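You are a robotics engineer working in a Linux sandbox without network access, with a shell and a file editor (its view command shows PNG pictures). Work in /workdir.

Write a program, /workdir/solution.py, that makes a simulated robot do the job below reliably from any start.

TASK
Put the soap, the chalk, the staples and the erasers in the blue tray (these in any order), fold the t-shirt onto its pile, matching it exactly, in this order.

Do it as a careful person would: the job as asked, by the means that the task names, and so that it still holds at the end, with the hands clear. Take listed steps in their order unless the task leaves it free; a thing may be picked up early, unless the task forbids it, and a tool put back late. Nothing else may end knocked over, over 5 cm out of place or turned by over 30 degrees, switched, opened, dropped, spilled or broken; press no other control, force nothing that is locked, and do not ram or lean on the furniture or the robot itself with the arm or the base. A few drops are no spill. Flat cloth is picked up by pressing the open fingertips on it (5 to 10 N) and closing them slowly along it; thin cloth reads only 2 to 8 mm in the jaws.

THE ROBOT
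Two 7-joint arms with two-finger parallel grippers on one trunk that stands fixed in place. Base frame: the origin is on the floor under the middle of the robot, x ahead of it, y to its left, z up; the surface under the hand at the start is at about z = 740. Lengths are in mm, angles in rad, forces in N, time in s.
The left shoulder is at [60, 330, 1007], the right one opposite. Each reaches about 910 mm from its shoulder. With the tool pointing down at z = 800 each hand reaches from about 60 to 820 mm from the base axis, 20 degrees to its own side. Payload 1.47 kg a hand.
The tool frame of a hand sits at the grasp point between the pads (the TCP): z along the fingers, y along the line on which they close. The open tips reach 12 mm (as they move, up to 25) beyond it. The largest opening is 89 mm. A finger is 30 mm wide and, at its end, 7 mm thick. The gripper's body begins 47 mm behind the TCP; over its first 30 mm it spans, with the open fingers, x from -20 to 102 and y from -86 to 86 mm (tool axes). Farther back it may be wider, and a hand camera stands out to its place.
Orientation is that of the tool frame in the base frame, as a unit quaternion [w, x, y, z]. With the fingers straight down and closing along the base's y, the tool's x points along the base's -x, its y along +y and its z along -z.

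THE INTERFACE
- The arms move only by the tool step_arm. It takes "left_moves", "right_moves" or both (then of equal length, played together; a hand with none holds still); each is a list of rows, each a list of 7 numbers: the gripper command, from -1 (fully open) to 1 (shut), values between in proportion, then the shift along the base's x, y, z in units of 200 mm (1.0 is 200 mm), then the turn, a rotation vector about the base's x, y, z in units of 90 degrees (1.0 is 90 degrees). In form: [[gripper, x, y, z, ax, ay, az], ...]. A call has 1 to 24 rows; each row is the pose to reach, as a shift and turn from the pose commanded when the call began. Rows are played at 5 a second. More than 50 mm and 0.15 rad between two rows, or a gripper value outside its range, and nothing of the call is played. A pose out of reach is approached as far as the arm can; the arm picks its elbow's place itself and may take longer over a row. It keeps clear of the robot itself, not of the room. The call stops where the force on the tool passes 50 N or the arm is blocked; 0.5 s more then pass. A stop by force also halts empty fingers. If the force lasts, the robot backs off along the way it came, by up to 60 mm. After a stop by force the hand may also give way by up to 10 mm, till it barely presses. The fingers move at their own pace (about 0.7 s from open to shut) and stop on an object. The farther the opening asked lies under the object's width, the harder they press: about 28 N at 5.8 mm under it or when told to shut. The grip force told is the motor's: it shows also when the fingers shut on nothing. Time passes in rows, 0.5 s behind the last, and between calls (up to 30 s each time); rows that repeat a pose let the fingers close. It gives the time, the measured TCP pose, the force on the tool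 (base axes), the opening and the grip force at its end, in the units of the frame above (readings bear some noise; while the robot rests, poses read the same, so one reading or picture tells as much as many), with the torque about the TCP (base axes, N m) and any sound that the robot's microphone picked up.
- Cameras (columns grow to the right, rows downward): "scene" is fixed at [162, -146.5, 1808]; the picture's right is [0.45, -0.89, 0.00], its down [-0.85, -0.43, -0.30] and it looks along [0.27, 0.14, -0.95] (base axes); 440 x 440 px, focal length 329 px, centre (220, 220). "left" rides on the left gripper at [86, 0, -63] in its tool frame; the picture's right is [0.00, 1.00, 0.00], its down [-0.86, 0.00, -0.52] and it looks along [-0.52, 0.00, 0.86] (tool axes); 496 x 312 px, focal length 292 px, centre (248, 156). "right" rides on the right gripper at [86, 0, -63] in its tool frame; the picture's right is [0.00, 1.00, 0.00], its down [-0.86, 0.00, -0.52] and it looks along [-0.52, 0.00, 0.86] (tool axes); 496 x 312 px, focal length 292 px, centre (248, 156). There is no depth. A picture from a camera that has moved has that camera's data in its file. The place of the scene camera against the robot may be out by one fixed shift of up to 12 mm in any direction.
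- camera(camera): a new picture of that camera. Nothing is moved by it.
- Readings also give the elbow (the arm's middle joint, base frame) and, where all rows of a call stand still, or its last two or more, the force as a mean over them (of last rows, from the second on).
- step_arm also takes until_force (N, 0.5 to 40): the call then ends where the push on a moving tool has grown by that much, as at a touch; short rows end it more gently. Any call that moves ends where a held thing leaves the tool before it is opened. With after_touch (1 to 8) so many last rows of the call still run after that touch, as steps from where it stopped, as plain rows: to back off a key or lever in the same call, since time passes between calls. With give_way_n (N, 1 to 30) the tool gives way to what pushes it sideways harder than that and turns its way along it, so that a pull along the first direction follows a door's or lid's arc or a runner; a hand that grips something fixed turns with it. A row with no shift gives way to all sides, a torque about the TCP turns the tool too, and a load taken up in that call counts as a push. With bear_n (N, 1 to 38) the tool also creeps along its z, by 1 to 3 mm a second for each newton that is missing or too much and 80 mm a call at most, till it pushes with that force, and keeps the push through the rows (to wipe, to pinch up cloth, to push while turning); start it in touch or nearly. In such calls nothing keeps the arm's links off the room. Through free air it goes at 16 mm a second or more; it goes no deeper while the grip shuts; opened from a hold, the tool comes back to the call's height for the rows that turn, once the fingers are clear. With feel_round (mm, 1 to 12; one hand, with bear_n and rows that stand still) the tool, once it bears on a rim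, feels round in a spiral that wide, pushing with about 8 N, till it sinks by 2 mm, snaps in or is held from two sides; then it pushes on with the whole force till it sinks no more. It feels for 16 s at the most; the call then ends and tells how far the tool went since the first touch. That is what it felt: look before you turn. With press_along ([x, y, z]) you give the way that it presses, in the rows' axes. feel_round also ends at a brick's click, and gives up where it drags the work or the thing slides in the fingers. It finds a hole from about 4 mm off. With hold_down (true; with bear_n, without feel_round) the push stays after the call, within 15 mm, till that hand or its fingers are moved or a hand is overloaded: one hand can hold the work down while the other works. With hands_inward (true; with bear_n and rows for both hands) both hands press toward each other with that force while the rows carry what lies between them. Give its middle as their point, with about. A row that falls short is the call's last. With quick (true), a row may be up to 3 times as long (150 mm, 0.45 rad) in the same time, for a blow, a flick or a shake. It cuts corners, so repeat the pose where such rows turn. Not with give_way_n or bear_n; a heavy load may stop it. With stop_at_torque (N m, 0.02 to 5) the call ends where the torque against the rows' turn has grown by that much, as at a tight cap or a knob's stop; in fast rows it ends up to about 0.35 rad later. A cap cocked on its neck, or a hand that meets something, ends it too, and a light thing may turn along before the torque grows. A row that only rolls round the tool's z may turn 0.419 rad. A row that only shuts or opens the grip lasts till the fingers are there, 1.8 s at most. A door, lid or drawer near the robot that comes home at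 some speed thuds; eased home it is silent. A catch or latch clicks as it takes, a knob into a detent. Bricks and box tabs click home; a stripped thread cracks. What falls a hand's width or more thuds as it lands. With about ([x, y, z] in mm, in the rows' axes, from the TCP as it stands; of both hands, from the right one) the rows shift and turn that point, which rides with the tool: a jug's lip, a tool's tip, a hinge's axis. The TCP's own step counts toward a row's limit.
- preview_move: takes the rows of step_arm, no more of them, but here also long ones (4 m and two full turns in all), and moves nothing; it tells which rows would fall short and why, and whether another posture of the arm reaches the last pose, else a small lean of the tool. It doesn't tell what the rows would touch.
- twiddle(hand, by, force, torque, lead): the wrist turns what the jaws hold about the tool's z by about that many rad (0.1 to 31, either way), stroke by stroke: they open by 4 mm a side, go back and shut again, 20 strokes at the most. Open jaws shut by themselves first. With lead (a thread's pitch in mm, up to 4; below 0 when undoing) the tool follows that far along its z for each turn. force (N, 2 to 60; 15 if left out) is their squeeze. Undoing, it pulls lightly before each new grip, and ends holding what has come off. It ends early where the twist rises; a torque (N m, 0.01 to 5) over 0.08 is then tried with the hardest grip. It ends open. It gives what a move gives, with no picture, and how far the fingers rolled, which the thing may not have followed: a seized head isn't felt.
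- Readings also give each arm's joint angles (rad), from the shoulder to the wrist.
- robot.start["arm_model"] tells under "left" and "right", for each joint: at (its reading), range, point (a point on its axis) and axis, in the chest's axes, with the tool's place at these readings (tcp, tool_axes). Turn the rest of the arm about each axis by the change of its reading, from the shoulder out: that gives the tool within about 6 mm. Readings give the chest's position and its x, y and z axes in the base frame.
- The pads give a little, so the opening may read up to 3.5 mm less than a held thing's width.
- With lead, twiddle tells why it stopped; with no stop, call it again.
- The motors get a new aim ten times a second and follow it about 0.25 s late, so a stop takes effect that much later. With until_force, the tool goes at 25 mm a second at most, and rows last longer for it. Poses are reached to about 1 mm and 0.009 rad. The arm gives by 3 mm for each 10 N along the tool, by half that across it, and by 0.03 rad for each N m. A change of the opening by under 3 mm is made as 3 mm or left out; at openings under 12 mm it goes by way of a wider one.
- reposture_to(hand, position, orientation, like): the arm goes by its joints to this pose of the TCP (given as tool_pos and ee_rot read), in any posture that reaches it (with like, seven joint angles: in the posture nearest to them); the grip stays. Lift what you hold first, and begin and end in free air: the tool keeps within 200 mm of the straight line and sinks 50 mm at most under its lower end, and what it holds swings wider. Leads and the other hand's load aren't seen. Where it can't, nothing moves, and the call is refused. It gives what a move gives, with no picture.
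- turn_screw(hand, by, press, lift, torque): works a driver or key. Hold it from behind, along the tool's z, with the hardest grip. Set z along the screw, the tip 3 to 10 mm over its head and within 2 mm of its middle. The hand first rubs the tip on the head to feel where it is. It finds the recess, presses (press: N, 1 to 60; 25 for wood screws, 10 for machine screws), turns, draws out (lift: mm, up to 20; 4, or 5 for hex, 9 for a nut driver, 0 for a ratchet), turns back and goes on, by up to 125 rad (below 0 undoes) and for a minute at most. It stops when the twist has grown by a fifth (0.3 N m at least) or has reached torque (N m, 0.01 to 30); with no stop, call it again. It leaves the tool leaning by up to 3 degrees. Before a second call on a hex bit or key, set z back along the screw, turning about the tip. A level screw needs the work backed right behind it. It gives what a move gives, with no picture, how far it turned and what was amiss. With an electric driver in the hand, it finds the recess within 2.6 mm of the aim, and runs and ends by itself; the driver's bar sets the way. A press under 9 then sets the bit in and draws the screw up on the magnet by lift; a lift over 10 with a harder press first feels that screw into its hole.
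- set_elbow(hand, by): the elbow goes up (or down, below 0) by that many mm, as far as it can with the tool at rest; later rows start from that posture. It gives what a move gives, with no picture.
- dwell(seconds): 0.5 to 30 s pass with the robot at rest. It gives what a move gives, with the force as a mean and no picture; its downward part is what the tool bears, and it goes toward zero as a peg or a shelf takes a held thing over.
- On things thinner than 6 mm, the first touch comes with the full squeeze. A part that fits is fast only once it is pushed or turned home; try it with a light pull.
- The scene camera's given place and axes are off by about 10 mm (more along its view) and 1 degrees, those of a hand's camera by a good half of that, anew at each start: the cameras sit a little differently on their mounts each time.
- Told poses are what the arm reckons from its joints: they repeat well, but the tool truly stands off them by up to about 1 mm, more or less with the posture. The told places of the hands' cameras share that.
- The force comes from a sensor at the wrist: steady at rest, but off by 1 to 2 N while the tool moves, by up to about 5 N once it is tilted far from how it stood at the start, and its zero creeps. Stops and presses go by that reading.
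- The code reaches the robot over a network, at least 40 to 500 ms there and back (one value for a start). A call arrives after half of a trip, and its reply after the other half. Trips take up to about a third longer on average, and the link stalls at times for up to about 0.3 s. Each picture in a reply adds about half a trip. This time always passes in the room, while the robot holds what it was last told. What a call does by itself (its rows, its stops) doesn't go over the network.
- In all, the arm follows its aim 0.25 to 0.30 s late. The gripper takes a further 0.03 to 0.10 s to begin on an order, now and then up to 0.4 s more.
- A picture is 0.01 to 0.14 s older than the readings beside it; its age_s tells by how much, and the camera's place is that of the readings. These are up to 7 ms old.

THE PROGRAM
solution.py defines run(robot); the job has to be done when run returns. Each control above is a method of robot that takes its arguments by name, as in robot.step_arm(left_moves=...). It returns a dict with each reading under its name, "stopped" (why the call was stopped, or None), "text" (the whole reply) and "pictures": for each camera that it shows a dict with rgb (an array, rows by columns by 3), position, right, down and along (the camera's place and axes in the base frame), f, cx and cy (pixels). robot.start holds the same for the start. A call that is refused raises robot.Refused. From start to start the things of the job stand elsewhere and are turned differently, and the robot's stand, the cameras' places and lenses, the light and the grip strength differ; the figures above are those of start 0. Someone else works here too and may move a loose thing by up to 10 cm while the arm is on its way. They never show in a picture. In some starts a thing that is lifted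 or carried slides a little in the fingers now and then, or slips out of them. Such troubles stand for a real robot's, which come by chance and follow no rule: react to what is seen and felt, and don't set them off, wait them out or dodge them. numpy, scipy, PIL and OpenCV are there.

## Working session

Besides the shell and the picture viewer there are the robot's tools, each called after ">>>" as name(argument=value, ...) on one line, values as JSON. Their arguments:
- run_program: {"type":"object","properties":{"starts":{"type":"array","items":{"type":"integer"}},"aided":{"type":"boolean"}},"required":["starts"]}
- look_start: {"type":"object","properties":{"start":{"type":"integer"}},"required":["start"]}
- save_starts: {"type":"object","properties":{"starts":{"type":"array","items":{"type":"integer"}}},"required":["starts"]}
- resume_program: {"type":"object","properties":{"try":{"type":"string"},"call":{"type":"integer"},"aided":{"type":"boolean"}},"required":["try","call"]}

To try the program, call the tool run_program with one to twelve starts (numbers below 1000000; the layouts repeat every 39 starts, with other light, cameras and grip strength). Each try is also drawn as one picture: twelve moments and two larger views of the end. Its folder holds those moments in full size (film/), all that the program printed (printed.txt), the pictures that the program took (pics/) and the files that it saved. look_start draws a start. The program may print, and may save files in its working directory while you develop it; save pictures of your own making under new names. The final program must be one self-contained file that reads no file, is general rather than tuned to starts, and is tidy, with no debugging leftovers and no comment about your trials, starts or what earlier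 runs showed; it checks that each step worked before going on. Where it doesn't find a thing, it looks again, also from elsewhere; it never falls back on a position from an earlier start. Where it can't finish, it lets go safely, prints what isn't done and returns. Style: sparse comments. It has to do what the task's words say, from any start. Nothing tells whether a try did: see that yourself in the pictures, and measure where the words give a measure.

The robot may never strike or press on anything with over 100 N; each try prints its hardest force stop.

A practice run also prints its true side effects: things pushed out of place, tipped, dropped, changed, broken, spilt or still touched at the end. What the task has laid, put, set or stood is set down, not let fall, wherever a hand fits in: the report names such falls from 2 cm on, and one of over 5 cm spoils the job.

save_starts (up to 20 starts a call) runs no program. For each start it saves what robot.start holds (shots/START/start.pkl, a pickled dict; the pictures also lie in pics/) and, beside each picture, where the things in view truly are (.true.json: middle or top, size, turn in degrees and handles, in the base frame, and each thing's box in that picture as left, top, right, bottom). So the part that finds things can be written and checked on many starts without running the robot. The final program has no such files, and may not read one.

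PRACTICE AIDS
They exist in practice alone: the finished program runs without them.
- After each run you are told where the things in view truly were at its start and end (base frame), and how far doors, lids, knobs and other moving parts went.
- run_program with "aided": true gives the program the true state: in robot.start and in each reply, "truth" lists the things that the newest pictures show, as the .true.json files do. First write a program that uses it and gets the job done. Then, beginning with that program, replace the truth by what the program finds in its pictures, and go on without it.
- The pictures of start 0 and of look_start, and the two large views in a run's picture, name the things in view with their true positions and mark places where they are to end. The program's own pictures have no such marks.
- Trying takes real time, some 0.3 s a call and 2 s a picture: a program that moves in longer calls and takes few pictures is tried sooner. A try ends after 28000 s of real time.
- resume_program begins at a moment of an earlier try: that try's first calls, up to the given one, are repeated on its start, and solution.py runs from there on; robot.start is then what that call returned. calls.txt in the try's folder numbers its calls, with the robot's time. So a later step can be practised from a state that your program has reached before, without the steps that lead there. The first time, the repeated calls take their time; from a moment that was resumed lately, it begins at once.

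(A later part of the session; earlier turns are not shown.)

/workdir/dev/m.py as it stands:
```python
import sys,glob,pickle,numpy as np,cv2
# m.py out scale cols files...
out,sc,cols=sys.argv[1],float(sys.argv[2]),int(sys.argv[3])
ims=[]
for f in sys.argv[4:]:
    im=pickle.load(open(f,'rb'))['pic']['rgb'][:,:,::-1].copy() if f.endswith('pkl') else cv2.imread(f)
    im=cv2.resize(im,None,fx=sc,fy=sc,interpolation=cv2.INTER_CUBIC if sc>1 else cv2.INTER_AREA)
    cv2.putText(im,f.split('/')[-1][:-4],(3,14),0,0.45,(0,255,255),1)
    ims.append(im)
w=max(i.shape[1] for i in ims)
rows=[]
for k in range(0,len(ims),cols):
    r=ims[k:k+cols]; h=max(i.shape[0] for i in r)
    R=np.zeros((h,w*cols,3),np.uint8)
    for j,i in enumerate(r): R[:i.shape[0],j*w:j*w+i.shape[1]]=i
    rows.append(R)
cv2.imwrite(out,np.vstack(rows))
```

>>> run_program(starts=[0,1,3,7,9,11,14,17,18,19,23,37], aided=true)

```text
start 0: the program ran to its end; ended at 408 s after 190 calls; force stops 0; side effects: none; picture: runs/017_start0/film.png
truly, at the start (base frame, mm): soap middle [382.0, 377.0, 754.0], turned -98.0 degrees; soft tray top [518.0, -132.0, 744.0], turned -88.0 degrees; chalk middle [403.0, 259.0, 752.0], turned -92.0 degrees; staples middle [369.0, 123.0, 753.0], turned -116.0 degrees; erasers middle [397.0, 20.0, 755.0], turned -94.0 degrees; teal t-shirt middle [597.0, 204.0, 772.0], its own corners (two of the hem, then the upper outer ends) [[676.0, 209.0, 741.0], [604.0, 200.0, 741.0], [547.0, 302.0, 741.0], [652.0, 127.0, 741.0]], the middle of its top edge [513.0, 226.0, 745.0], 20% lying open; blue tray middle [518.0, -132.0, 755.0], turned -88.0 degrees
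truly, at the end (base frame, mm): soap middle [485.0, -131.0, 758.0], turned -88.0 degrees; soft tray top [516.0, -132.0, 744.0], turned -88.0 degrees; chalk middle [421.0, -132.0, 756.0], turned -88.0 degrees; staples middle [550.0, -132.0, 757.0], turned -88.0 degrees; erasers middle [609.0, -131.0, 759.0], turned -88.0 degrees; teal t-shirt middle [525.0, 554.0, 803.0], its own corners (two of the hem, then the upper outer ends) [[587.0, 553.0, 791.0], [598.0, 502.0, 802.0], [554.0, 566.0, 799.0], [546.0, 520.0, 791.0]], the middle of its top edge [637.0, 574.0, 791.0], 29% lying open; blue tray middle [516.0, -132.0, 755.0], turned -88.0 degrees; folded teal t-shirt middle [535.0, 562.0, 779.0], turned -81.0 degrees; folded teal t-shirt middle [546.0, 573.0, 758.0], turned -84.0 degrees; soft goods tote middle [712.0, -340.0, 785.0], turned -90.0 degrees; pile board middle [531.0, 566.0, 744.0], turned -83.0 degrees; yellow hose plug middle [594.0, 742.0, 754.0], turned -179.0 degrees

start 1: the program ran to its end; ended at 629 s after 266 calls; force stops 0; side effects: none; picture: runs/017_start1/film.png
truly, at the start (base frame, mm): soap middle [297.0, 427.0, 754.0], turned -95.0 degrees; soft tray top [458.0, -50.0, 744.0], turned -95.0 degrees; chalk middle [294.0, 284.0, 752.0], turned -103.0 degrees; staples middle [258.0, 185.0, 753.0], turned -102.0 degrees; erasers middle [265.0, 45.0, 755.0], turned -72.0 degrees; teal t-shirt middle [500.0, 276.0, 775.0], its own corners (two of the hem, then the upper outer ends) [[507.0, 320.0, 741.0], [527.0, 270.0, 742.0], [509.0, 161.0, 741.0], [442.0, 316.0, 741.0]], the middle of its top edge [499.0, 247.0, 796.0], 18% lying open; blue tray middle [458.0, -50.0, 755.0], turned -95.0 degrees
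truly, at the end (base frame, mm): soap middle [538.0, -57.0, 758.0], turned -95.0 degrees; soft tray top [456.0, -50.0, 744.0], turned -95.0 degrees; chalk middle [476.0, -51.0, 756.0], turned -96.0 degrees; staples middle [422.0, -44.0, 757.0], turned -96.0 degrees; erasers middle [364.0, -40.0, 759.0], turned -95.0 degrees; teal t-shirt middle [575.0, 296.0, 750.0], its own corners (two of the hem, then the upper outer ends) [[642.0, 406.0, 742.0], [752.0, 415.0, 746.0], [470.0, 284.0, 759.0], [484.0, 84.0, 746.0]], the middle of its top edge [386.0, 317.0, 751.0], 50% lying open; soft goods tote middle [657.0, -290.0, 785.0], turned -90.0 degrees; blue tray middle [456.0, -50.0, 755.0], turned -95.0 degrees

start 3: the program ran to its end; ended at 562 s after 254 calls; force stops 0; side effects: none; picture: runs/017_start3/film.png
truly, at the start (base frame, mm): soap middle [415.0, 314.0, 754.0], turned -76.0 degrees; soft tray top [574.0, -169.0, 744.0], turned -94.0 degrees; chalk middle [393.0, 202.0, 752.0], turned -95.0 degrees; staples middle [427.0, 103.0, 753.0], turned -86.0 degrees; erasers middle [392.0, -13.0, 755.0], turned -85.0 degrees; teal t-shirt middle [650.0, 150.0, 775.0], its own corners (two of the hem, then the upper outer ends) [[643.0, 106.0, 741.0], [623.0, 156.0, 742.0], [640.0, 266.0, 741.0], [708.0, 110.0, 741.0]], the middle of its top edge [651.0, 180.0, 796.0], 18% lying open; blue tray middle [574.0, -169.0, 755.0], turned -94.0 degrees; folded teal t-shirt middle [565.0, 502.0, 779.0], turned -92.0 degrees
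truly, at the end (base frame, mm): soap middle [478.0, -162.0, 758.0], turned -94.0 degrees; soft tray top [571.0, -169.0, 744.0], turned -94.0 degrees; chalk middle [550.0, -169.0, 756.0], turned -95.0 degrees; staples middle [607.0, -174.0, 757.0], turned -95.0 degrees; erasers middle [665.0, -178.0, 759.0], turned -94.0 degrees; teal t-shirt middle [557.0, 512.0, 805.0], its own corners (two of the hem, then the upper outer ends) [[624.0, 532.0, 791.0], [624.0, 478.0, 805.0], [579.0, 533.0, 800.0], [578.0, 506.0, 791.0]], the middle of its top edge [665.0, 480.0, 794.0], 28% lying open; blue tray middle [571.0, -169.0, 755.0], turned -94.0 degrees; folded teal t-shirt middle [567.0, 504.0, 779.0], turned -92.0 degrees; folded teal t-shirt middle [577.0, 505.0, 758.0], turned -94.0 degrees; pile board middle [564.0, 509.0, 744.0], turned -93.0 degrees

start 7: the program ran to its end; ended at 394 s after 189 calls; force stops 0; side effects: none; picture: runs/017_start7/film.png
truly, at the start (base frame, mm): soap middle [373.0, 331.0, 754.0], turned -112.0 degrees; soft tray top [515.0, -185.0, 744.0], turned -90.0 degrees; chalk middle [377.0, 226.0, 752.0], turned -79.0 degrees; staples middle [368.0, 109.0, 753.0], turned -90.0 degrees; erasers middle [402.0, 4.0, 755.0], turned -55.0 degrees; teal t-shirt middle [603.0, 172.0, 772.0], its own corners (two of the hem, then the upper outer ends) [[524.0, 168.0, 741.0], [596.0, 177.0, 741.0], [652.0, 74.0, 741.0], [548.0, 249.0, 741.0]], the middle of its top edge [687.0, 150.0, 745.0], 21% lying open; blue tray middle [515.0, -185.0, 755.0], turned -90.0 degrees; soft goods tote middle [712.0, -390.0, 785.0], turned -90.0 degrees
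truly, at the end (base frame, mm): soap middle [480.0, -178.0, 758.0], turned -91.0 degrees; soft tray top [512.0, -186.0, 744.0], turned -90.0 degrees; chalk middle [417.0, -180.0, 756.0], turned -90.0 degrees; staples middle [546.0, -186.0, 757.0], turned -90.0 degrees; erasers middle [605.0, -184.0, 759.0], turned -90.0 degrees; teal t-shirt middle [525.0, 513.0, 804.0], its own corners (two of the hem, then the upper outer ends) [[600.0, 503.0, 795.0], [596.0, 475.0, 800.0], [553.0, 535.0, 806.0], [546.0, 482.0, 794.0]], the middle of its top edge [634.0, 508.0, 791.0], 28% lying open; blue tray middle [512.0, -186.0, 755.0], turned -90.0 degrees; folded teal t-shirt middle [533.0, 516.0, 779.0], turned -93.0 degrees; folded teal t-shirt middle [543.0, 516.0, 758.0], turned -95.0 degrees; pile board middle [530.0, 520.0, 744.0], turned -94.0 degrees; soft goods tote middle [712.0, -390.0, 785.0], turned -90.0 degrees; yellow hose plug middle [594.0, 692.0, 754.0], turned -179.0 degrees

start 9: the program ran to its end; ended at 583 s after 244 calls; force stops 0; side effects: none; picture: runs/017_start9/film.png
truly, at the start (base frame, mm): soap middle [352.0, 477.0, 754.0], turned -98.0 degrees; soft tray top [470.0, -38.0, 744.0], turned -90.0 degrees; chalk middle [345.0, 346.0, 752.0], turned -112.0 degrees; staples middle [344.0, 246.0, 753.0], turned -122.0 degrees; erasers middle [301.0, 112.0, 755.0], turned -95.0 degrees; teal t-shirt middle [550.0, 300.0, 775.0], its own corners (two of the hem, then the upper outer ends) [[543.0, 256.0, 741.0], [523.0, 306.0, 742.0], [540.0, 416.0, 741.0], [608.0, 261.0, 741.0]], the middle of its top edge [550.0, 330.0, 796.0], 18% lying open; blue tray middle [470.0, -38.0, 755.0], turned -90.0 degrees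; soft goods tote middle [647.0, -241.0, 785.0], turned -91.0 degrees
truly, at the end (base frame, mm): soap middle [553.0, -37.0, 758.0], turned -89.0 degrees; soft tray top [469.0, -41.0, 744.0], turned -89.0 degrees; chalk middle [490.0, -38.0, 756.0], turned -89.0 degrees; staples middle [432.0, -40.0, 757.0], turned -89.0 degrees; erasers middle [375.0, -40.0, 759.0], turned -89.0 degrees; teal t-shirt middle [473.0, 678.0, 808.0], its own corners (two of the hem, then the upper outer ends) [[547.0, 651.0, 792.0], [513.0, 644.0, 809.0], [464.0, 712.0, 816.0], [507.0, 672.0, 791.0]], the middle of its top edge [584.0, 674.0, 791.0], 25% lying open; soft goods tote middle [647.0, -241.0, 785.0], turned -91.0 degrees; folded teal t-shirt middle [476.0, 670.0, 779.0], turned -86.0 degrees; folded teal t-shirt middle [488.0, 677.0, 758.0], turned -89.0 degrees; blue tray middle [469.0, -41.0, 755.0], turned -89.0 degrees; pile board middle [472.0, 674.0, 744.0], turned -87.0 degrees; yellow hose plug middle [544.0, 842.0, 754.0], turned -179.0 degrees

start 11: the program ran to its end; ended at 652 s after 225 calls; force stops 0; side effects: none; picture: runs/017_start11/film.png
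truly, at the start (base frame, mm): soap middle [269.0, 503.0, 754.0], turned -78.0 degrees; soft tray top [434.0, -36.0, 744.0], turned -87.0 degrees; chalk middle [296.0, 369.0, 752.0], turned -89.0 degrees; staples middle [296.0, 225.0, 753.0], turned -112.0 degrees; erasers middle [300.0, 105.0, 755.0], turned -55.0 degrees; teal t-shirt middle [500.0, 326.0, 775.0], its own corners (two of the hem, then the upper outer ends) [[507.0, 370.0, 741.0], [527.0, 320.0, 742.0], [509.0, 211.0, 741.0], [442.0, 366.0, 741.0]], the middle of its top edge [499.0, 297.0, 796.0], 18% lying open; blue tray middle [434.0, -36.0, 755.0], turned -87.0 degrees; soft goods tote middle [612.0, -240.0, 785.0], turned -90.0 degrees; folded teal t-shirt middle [437.0, 674.0, 779.0], turned -90.0 degrees; folded teal t-shirt middle [447.0, 678.0, 758.0], turned -92.0 degrees; pile board middle [435.0, 679.0, 744.0], turned -91.0 degrees
truly, at the end (base frame, mm): soap middle [515.0, -33.0, 758.0], turned -87.0 degrees; soft tray top [430.0, -36.0, 744.0], turned -87.0 degrees; chalk middle [453.0, -36.0, 756.0], turned -87.0 degrees; staples middle [396.0, -36.0, 757.0], turned -88.0 degrees; erasers middle [336.0, -39.0, 759.0], turned -88.0 degrees; teal t-shirt middle [492.0, 169.0, 748.0], its own corners (two of the hem, then the upper outer ends) [[346.0, 237.0, 747.0], [638.0, 227.0, 744.0], [674.0, 204.0, 741.0], [275.0, 214.0, 745.0]], the middle of its top edge [503.0, 297.0, 742.0], 53% lying open; soft goods tote middle [612.0, -240.0, 785.0], turned -90.0 degrees; blue tray middle [430.0, -36.0, 755.0], turned -87.0 degrees

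start 14: the program ran to its end; ended at 409 s after 183 calls; force stops 0; side effects: none; picture: runs/017_start14/film.png
truly, at the start (base frame, mm): soap middle [252.0, 378.0, 754.0], turned -72.0 degrees; soft tray top [409.0, -121.0, 744.0], turned -86.0 degrees; chalk middle [253.0, 239.0, 752.0], turned -68.0 degrees; staples middle [289.0, 123.0, 753.0], turned -71.0 degrees; erasers middle [313.0, 32.0, 755.0], turned -88.0 degrees; teal t-shirt middle [497.0, 204.0, 772.0], its own corners (two of the hem, then the upper outer ends) [[576.0, 209.0, 741.0], [504.0, 200.0, 741.0], [447.0, 302.0, 741.0], [552.0, 127.0, 741.0]], the middle of its top edge [413.0, 226.0, 745.0], 20% lying open; blue tray middle [409.0, -121.0, 755.0], turned -86.0 degrees; soft goods tote middle [612.0, -340.0, 785.0], turned -90.0 degrees
truly, at the end (base frame, mm): soap middle [378.0, -125.0, 758.0], turned -86.0 degrees; soft tray top [408.0, -121.0, 744.0], turned -86.0 degrees; chalk middle [313.0, -129.0, 756.0], turned -86.0 degrees; staples middle [445.0, -124.0, 757.0], turned -86.0 degrees; erasers middle [505.0, -120.0, 759.0], turned -86.0 degrees; teal t-shirt middle [396.0, 574.0, 805.0], its own corners (two of the hem, then the upper outer ends) [[478.0, 575.0, 792.0], [459.0, 543.0, 807.0], [412.0, 605.0, 812.0], [431.0, 523.0, 790.0]], the middle of its top edge [507.0, 571.0, 791.0], 26% lying open; soft goods tote middle [612.0, -340.0, 785.0], turned -90.0 degrees; blue tray middle [408.0, -121.0, 755.0], turned -86.0 degrees; folded teal t-shirt middle [405.0, 564.0, 779.0], turned -89.0 degrees; folded teal t-shirt middle [415.0, 568.0, 758.0], turned -92.0 degrees; pile board middle [401.0, 569.0, 744.0], turned -91.0 degrees

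start 17: the program ran to its end; ended at 413 s after 186 calls; force stops 0; side effects: none; picture: runs/017_start17/film.png
truly, at the start (base frame, mm): soap middle [459.0, 269.0, 754.0], turned -96.0 degrees; soft tray top [605.0, -220.0, 744.0], turned -94.0 degrees; chalk middle [386.0, 124.0, 752.0], turned -96.0 degrees; staples middle [401.0, 13.0, 753.0], turned -65.0 degrees; erasers middle [390.0, -92.0, 755.0], turned -92.0 degrees; teal t-shirt middle [647.0, 104.0, 772.0], its own corners (two of the hem, then the upper outer ends) [[726.0, 109.0, 741.0], [654.0, 100.0, 741.0], [598.0, 202.0, 741.0], [702.0, 27.0, 741.0]], the middle of its top edge [563.0, 126.0, 745.0], 20% lying open; blue tray middle [605.0, -220.0, 755.0], turned -94.0 degrees
truly, at the end (base frame, mm): soap middle [519.0, -214.0, 758.0], turned -94.0 degrees; soft tray top [609.0, -221.0, 744.0], turned -94.0 degrees; chalk middle [589.0, -216.0, 756.0], turned -94.0 degrees; staples middle [646.0, -220.0, 757.0], turned -94.0 degrees; erasers middle [705.0, -224.0, 759.0], turned -94.0 degrees; teal t-shirt middle [579.0, 457.0, 807.0], its own corners (two of the hem, then the upper outer ends) [[666.0, 475.0, 791.0], [609.0, 403.0, 801.0], [610.0, 488.0, 810.0], [619.0, 479.0, 791.0]], the middle of its top edge [685.0, 439.0, 791.0], 28% lying open; blue tray middle [609.0, -221.0, 755.0], turned -94.0 degrees; folded teal t-shirt middle [580.0, 456.0, 779.0], turned -90.0 degrees; folded teal t-shirt middle [590.0, 458.0, 758.0], turned -93.0 degrees; pile board middle [576.0, 460.0, 744.0], turned -92.0 degrees; yellow hose plug middle [644.0, 642.0, 754.0], turned -179.0 degrees

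start 18: the program ran to its end; ended at 585 s after 247 calls; force stops 0; side effects: none; picture: runs/017_start18/film.png
truly, at the start (base frame, mm): soap middle [361.0, 359.0, 754.0], turned -114.0 degrees; soft tray top [502.0, -120.0, 744.0], turned -92.0 degrees; chalk middle [325.0, 257.0, 752.0], turned -92.0 degrees; staples middle [318.0, 167.0, 753.0], turned -91.0 degrees; erasers middle [301.0, -11.0, 755.0], turned -93.0 degrees; teal t-shirt middle [553.0, 222.0, 772.0], its own corners (two of the hem, then the upper outer ends) [[474.0, 218.0, 741.0], [546.0, 227.0, 741.0], [602.0, 124.0, 741.0], [498.0, 299.0, 741.0]], the middle of its top edge [637.0, 200.0, 745.0], 21% lying open; blue tray middle [502.0, -120.0, 755.0], turned -92.0 degrees; folded teal t-shirt middle [453.0, 547.0, 779.0], turned -92.0 degrees; soft goods tote middle [673.0, -339.0, 785.0], turned -91.0 degrees; folded teal t-shirt middle [463.0, 547.0, 758.0], turned -95.0 degrees; pile board middle [451.0, 551.0, 744.0], turned -94.0 degrees
truly, at the end (base frame, mm): soap middle [529.0, -112.0, 758.0], turned -92.0 degrees; soft tray top [503.0, -120.0, 744.0], turned -92.0 degrees; chalk middle [466.0, -114.0, 756.0], turned -92.0 degrees; staples middle [602.0, -127.0, 757.0], turned -92.0 degrees; erasers middle [405.0, -109.0, 759.0], turned -92.0 degrees; teal t-shirt middle [441.0, 550.0, 806.0], its own corners (two of the hem, then the upper outer ends) [[512.0, 547.0, 805.0], [521.0, 528.0, 799.0], [474.0, 603.0, 806.0], [474.0, 495.0, 790.0]], the middle of its top edge [563.0, 544.0, 793.0], 26% lying open; blue tray middle [503.0, -120.0, 755.0], turned -92.0 degrees; folded teal t-shirt middle [455.0, 543.0, 779.0], turned -93.0 degrees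; soft goods tote middle [673.0, -339.0, 785.0], turned -91.0 degrees; folded teal t-shirt middle [465.0, 543.0, 758.0], turned -95.0 degrees; pile board middle [452.0, 548.0, 744.0], turned -94.0 degrees

start 19: the program ran to its end; ended at 471 s after 214 calls; force stops 0; side effects: none; picture: runs/017_start19/film.png
truly, at the start (base frame, mm): soap middle [455.0, 421.0, 754.0], turned -104.0 degrees; soft tray top [532.0, -84.0, 744.0], turned -86.0 degrees; chalk middle [387.0, 301.0, 752.0], turned -86.0 degrees; staples middle [450.0, 196.0, 753.0], turned -94.0 degrees; erasers middle [435.0, 73.0, 755.0], turned -82.0 degrees; teal t-shirt middle [647.0, 254.0, 772.0], its own corners (two of the hem, then the upper outer ends) [[726.0, 259.0, 741.0], [654.0, 250.0, 741.0], [597.0, 352.0, 741.0], [702.0, 177.0, 741.0]], the middle of its top edge [563.0, 276.0, 745.0], 20% lying open; blue tray middle [532.0, -84.0, 755.0], turned -86.0 degrees
truly, at the end (base frame, mm): soap middle [603.0, -80.0, 758.0], turned -86.0 degrees; soft tray top [528.0, -84.0, 744.0], turned -86.0 degrees; chalk middle [547.0, -81.0, 756.0], turned -86.0 degrees; staples middle [493.0, -85.0, 757.0], turned -87.0 degrees; erasers middle [434.0, -89.0, 759.0], turned -86.0 degrees; teal t-shirt middle [556.0, 122.0, 749.0], its own corners (two of the hem, then the upper outer ends) [[422.0, 177.0, 742.0], [679.0, 198.0, 742.0], [755.0, 127.0, 741.0], [375.0, 139.0, 741.0]], the middle of its top edge [559.0, 235.0, 742.0], 51% lying open; folded teal t-shirt middle [575.0, 610.0, 779.0], turned -85.0 degrees; blue tray middle [528.0, -84.0, 755.0], turned -86.0 degrees; folded teal t-shirt middle [587.0, 617.0, 758.0], turned -88.0 degrees;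 pile board middle [572.0, 614.0, 744.0], turned -86.0 degrees; soft goods tote middle [762.0, -290.0, 785.0], turned -90.0 degrees

start 23: the program ran to its end; ended at 426 s after 187 calls; force stops 0; side effects: none; picture: runs/017_start23/film.png
truly, at the start (base frame, mm): soap middle [350.0, 363.0, 754.0], turned -104.0 degrees; soft tray top [544.0, -138.0, 744.0], turned -90.0 degrees; chalk middle [386.0, 262.0, 752.0], turned -70.0 degrees; staples middle [380.0, 154.0, 753.0], turned -118.0 degrees; erasers middle [376.0, 24.0, 755.0], turned -71.0 degrees; teal t-shirt middle [600.0, 200.0, 775.0], its own corners (two of the hem, then the upper outer ends) [[593.0, 156.0, 741.0], [573.0, 206.0, 742.0], [590.0, 316.0, 741.0], [658.0, 161.0, 741.0]], the middle of its top edge [601.0, 230.0, 796.0], 18% lying open; blue tray middle [544.0, -138.0, 755.0], turned -90.0 degrees
truly, at the end (base frame, mm): soap middle [569.0, -137.0, 758.0], turned -90.0 degrees; soft tray top [546.0, -138.0, 744.0], turned -90.0 degrees; chalk middle [506.0, -139.0, 756.0], turned -90.0 degrees; staples middle [645.0, -139.0, 757.0], turned -90.0 degrees; erasers middle [448.0, -136.0, 759.0], turned -90.0 degrees; teal t-shirt middle [522.0, 568.0, 806.0], its own corners (two of the hem, then the upper outer ends) [[599.0, 563.0, 791.0], [563.0, 526.0, 806.0], [546.0, 617.0, 813.0], [556.0, 537.0, 797.0]], the middle of its top edge [628.0, 575.0, 793.0], 25% lying open; blue tray middle [546.0, -138.0, 755.0], turned -90.0 degrees; folded teal t-shirt middle [528.0, 556.0, 779.0], turned -83.0 degrees; pile board middle [524.0, 560.0, 744.0], turned -85.0 degrees; soft goods tote middle [719.0, -339.0, 785.0], turned -89.0 degrees

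start 37: the program ran to its end; ended at 640 s after 259 calls; force stops 0; side effects: none; picture: runs/017_start37/film.png
truly, at the start (base frame, mm): soap middle [256.0, 283.0, 754.0], turned -120.0 degrees; soft tray top [417.0, -222.0, 744.0], turned -88.0 degrees; chalk middle [272.0, 150.0, 752.0], turned -105.0 degrees; staples middle [269.0, 36.0, 753.0], turned -116.0 degrees; erasers middle [248.0, -80.0, 755.0], turned -106.0 degrees; teal t-shirt middle [500.0, 126.0, 775.0], its own corners (two of the hem, then the upper outer ends) [[507.0, 170.0, 741.0], [527.0, 120.0, 742.0], [509.0, 11.0, 741.0], [442.0, 166.0, 741.0]], the middle of its top edge [499.0, 97.0, 796.0], 18% lying open; blue tray middle [417.0, -222.0, 755.0], turned -88.0 degrees; soft goods tote middle [589.0, -437.0, 785.0], turned -90.0 degrees
truly, at the end (base frame, mm): soap middle [321.0, -215.0, 758.0], turned -87.0 degrees; soft tray top [415.0, -222.0, 744.0], turned -88.0 degrees; chalk middle [398.0, -220.0, 756.0], turned -87.0 degrees; staples middle [456.0, -218.0, 757.0], turned -87.0 degrees; erasers middle [513.0, -217.0, 759.0], turned -88.0 degrees; teal t-shirt middle [457.0, 118.0, 746.0], its own corners (two of the hem, then the upper outer ends) [[623.0, -83.0, 742.0], [694.0, 184.0, 750.0], [456.0, 313.0, 747.0], [363.0, -52.0, 751.0]], the middle of its top edge [276.0, 172.0, 742.0], 84% lying open; blue tray middle [415.0, -222.0, 755.0], turned -88.0 degrees; soft goods tote middle [589.0, -437.0, 785.0], turned -90.0 degrees
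```

```bash
cd /workdir; S="0 3 7 9 14 17 18 23"; F=""; for s in $S; do F="$F $(ls runs/017_start$s/*_stack.pkl | tr '\n' ' ')"; head -1 runs/017_start$s/log.txt; done; python3 dev/m.py v/a.png 1 4 $F
```

```text
[0|0] {'slow': 0, 'shoulder': 58, 'bite': 60, 'line': 98, 'pitch': 0.6, 'travel': 260}
[0|0] {'slow': 0, 'shoulder': 58, 'bite': 76, 'line': 88, 'pitch': 1.0, 'travel': 260}
[0|0] {'slow': 0, 'shoulder': 58, 'bite': 60, 'line': 98, 'pitch': 0.6, 'travel': 260}
[0|0] {'slow': 0, 'shoulder': 58, 'bite': 76, 'line': 88, 'pitch': 0.6, 'travel': 260}
[0|0] {'slow': 1, 'shoulder': 58, 'bite': 76, 'line': 88, 'pitch': 0.6, 'travel': 260}
[0|0] {'slow': 1, 'shoulder': 58, 'bite': 76, 'line': 98, 'pitch': 1.0, 'travel': 260}
[0|0] {'slow': 1, 'shoulder': 58, 'bite': 60, 'line': 88, 'pitch': 0.6, 'travel': 260}
[0|0] {'slow': 0, 'shoulder': 58, 'bite': 76, 'line': 88, 'pitch': 0.6, 'travel': 260}
```

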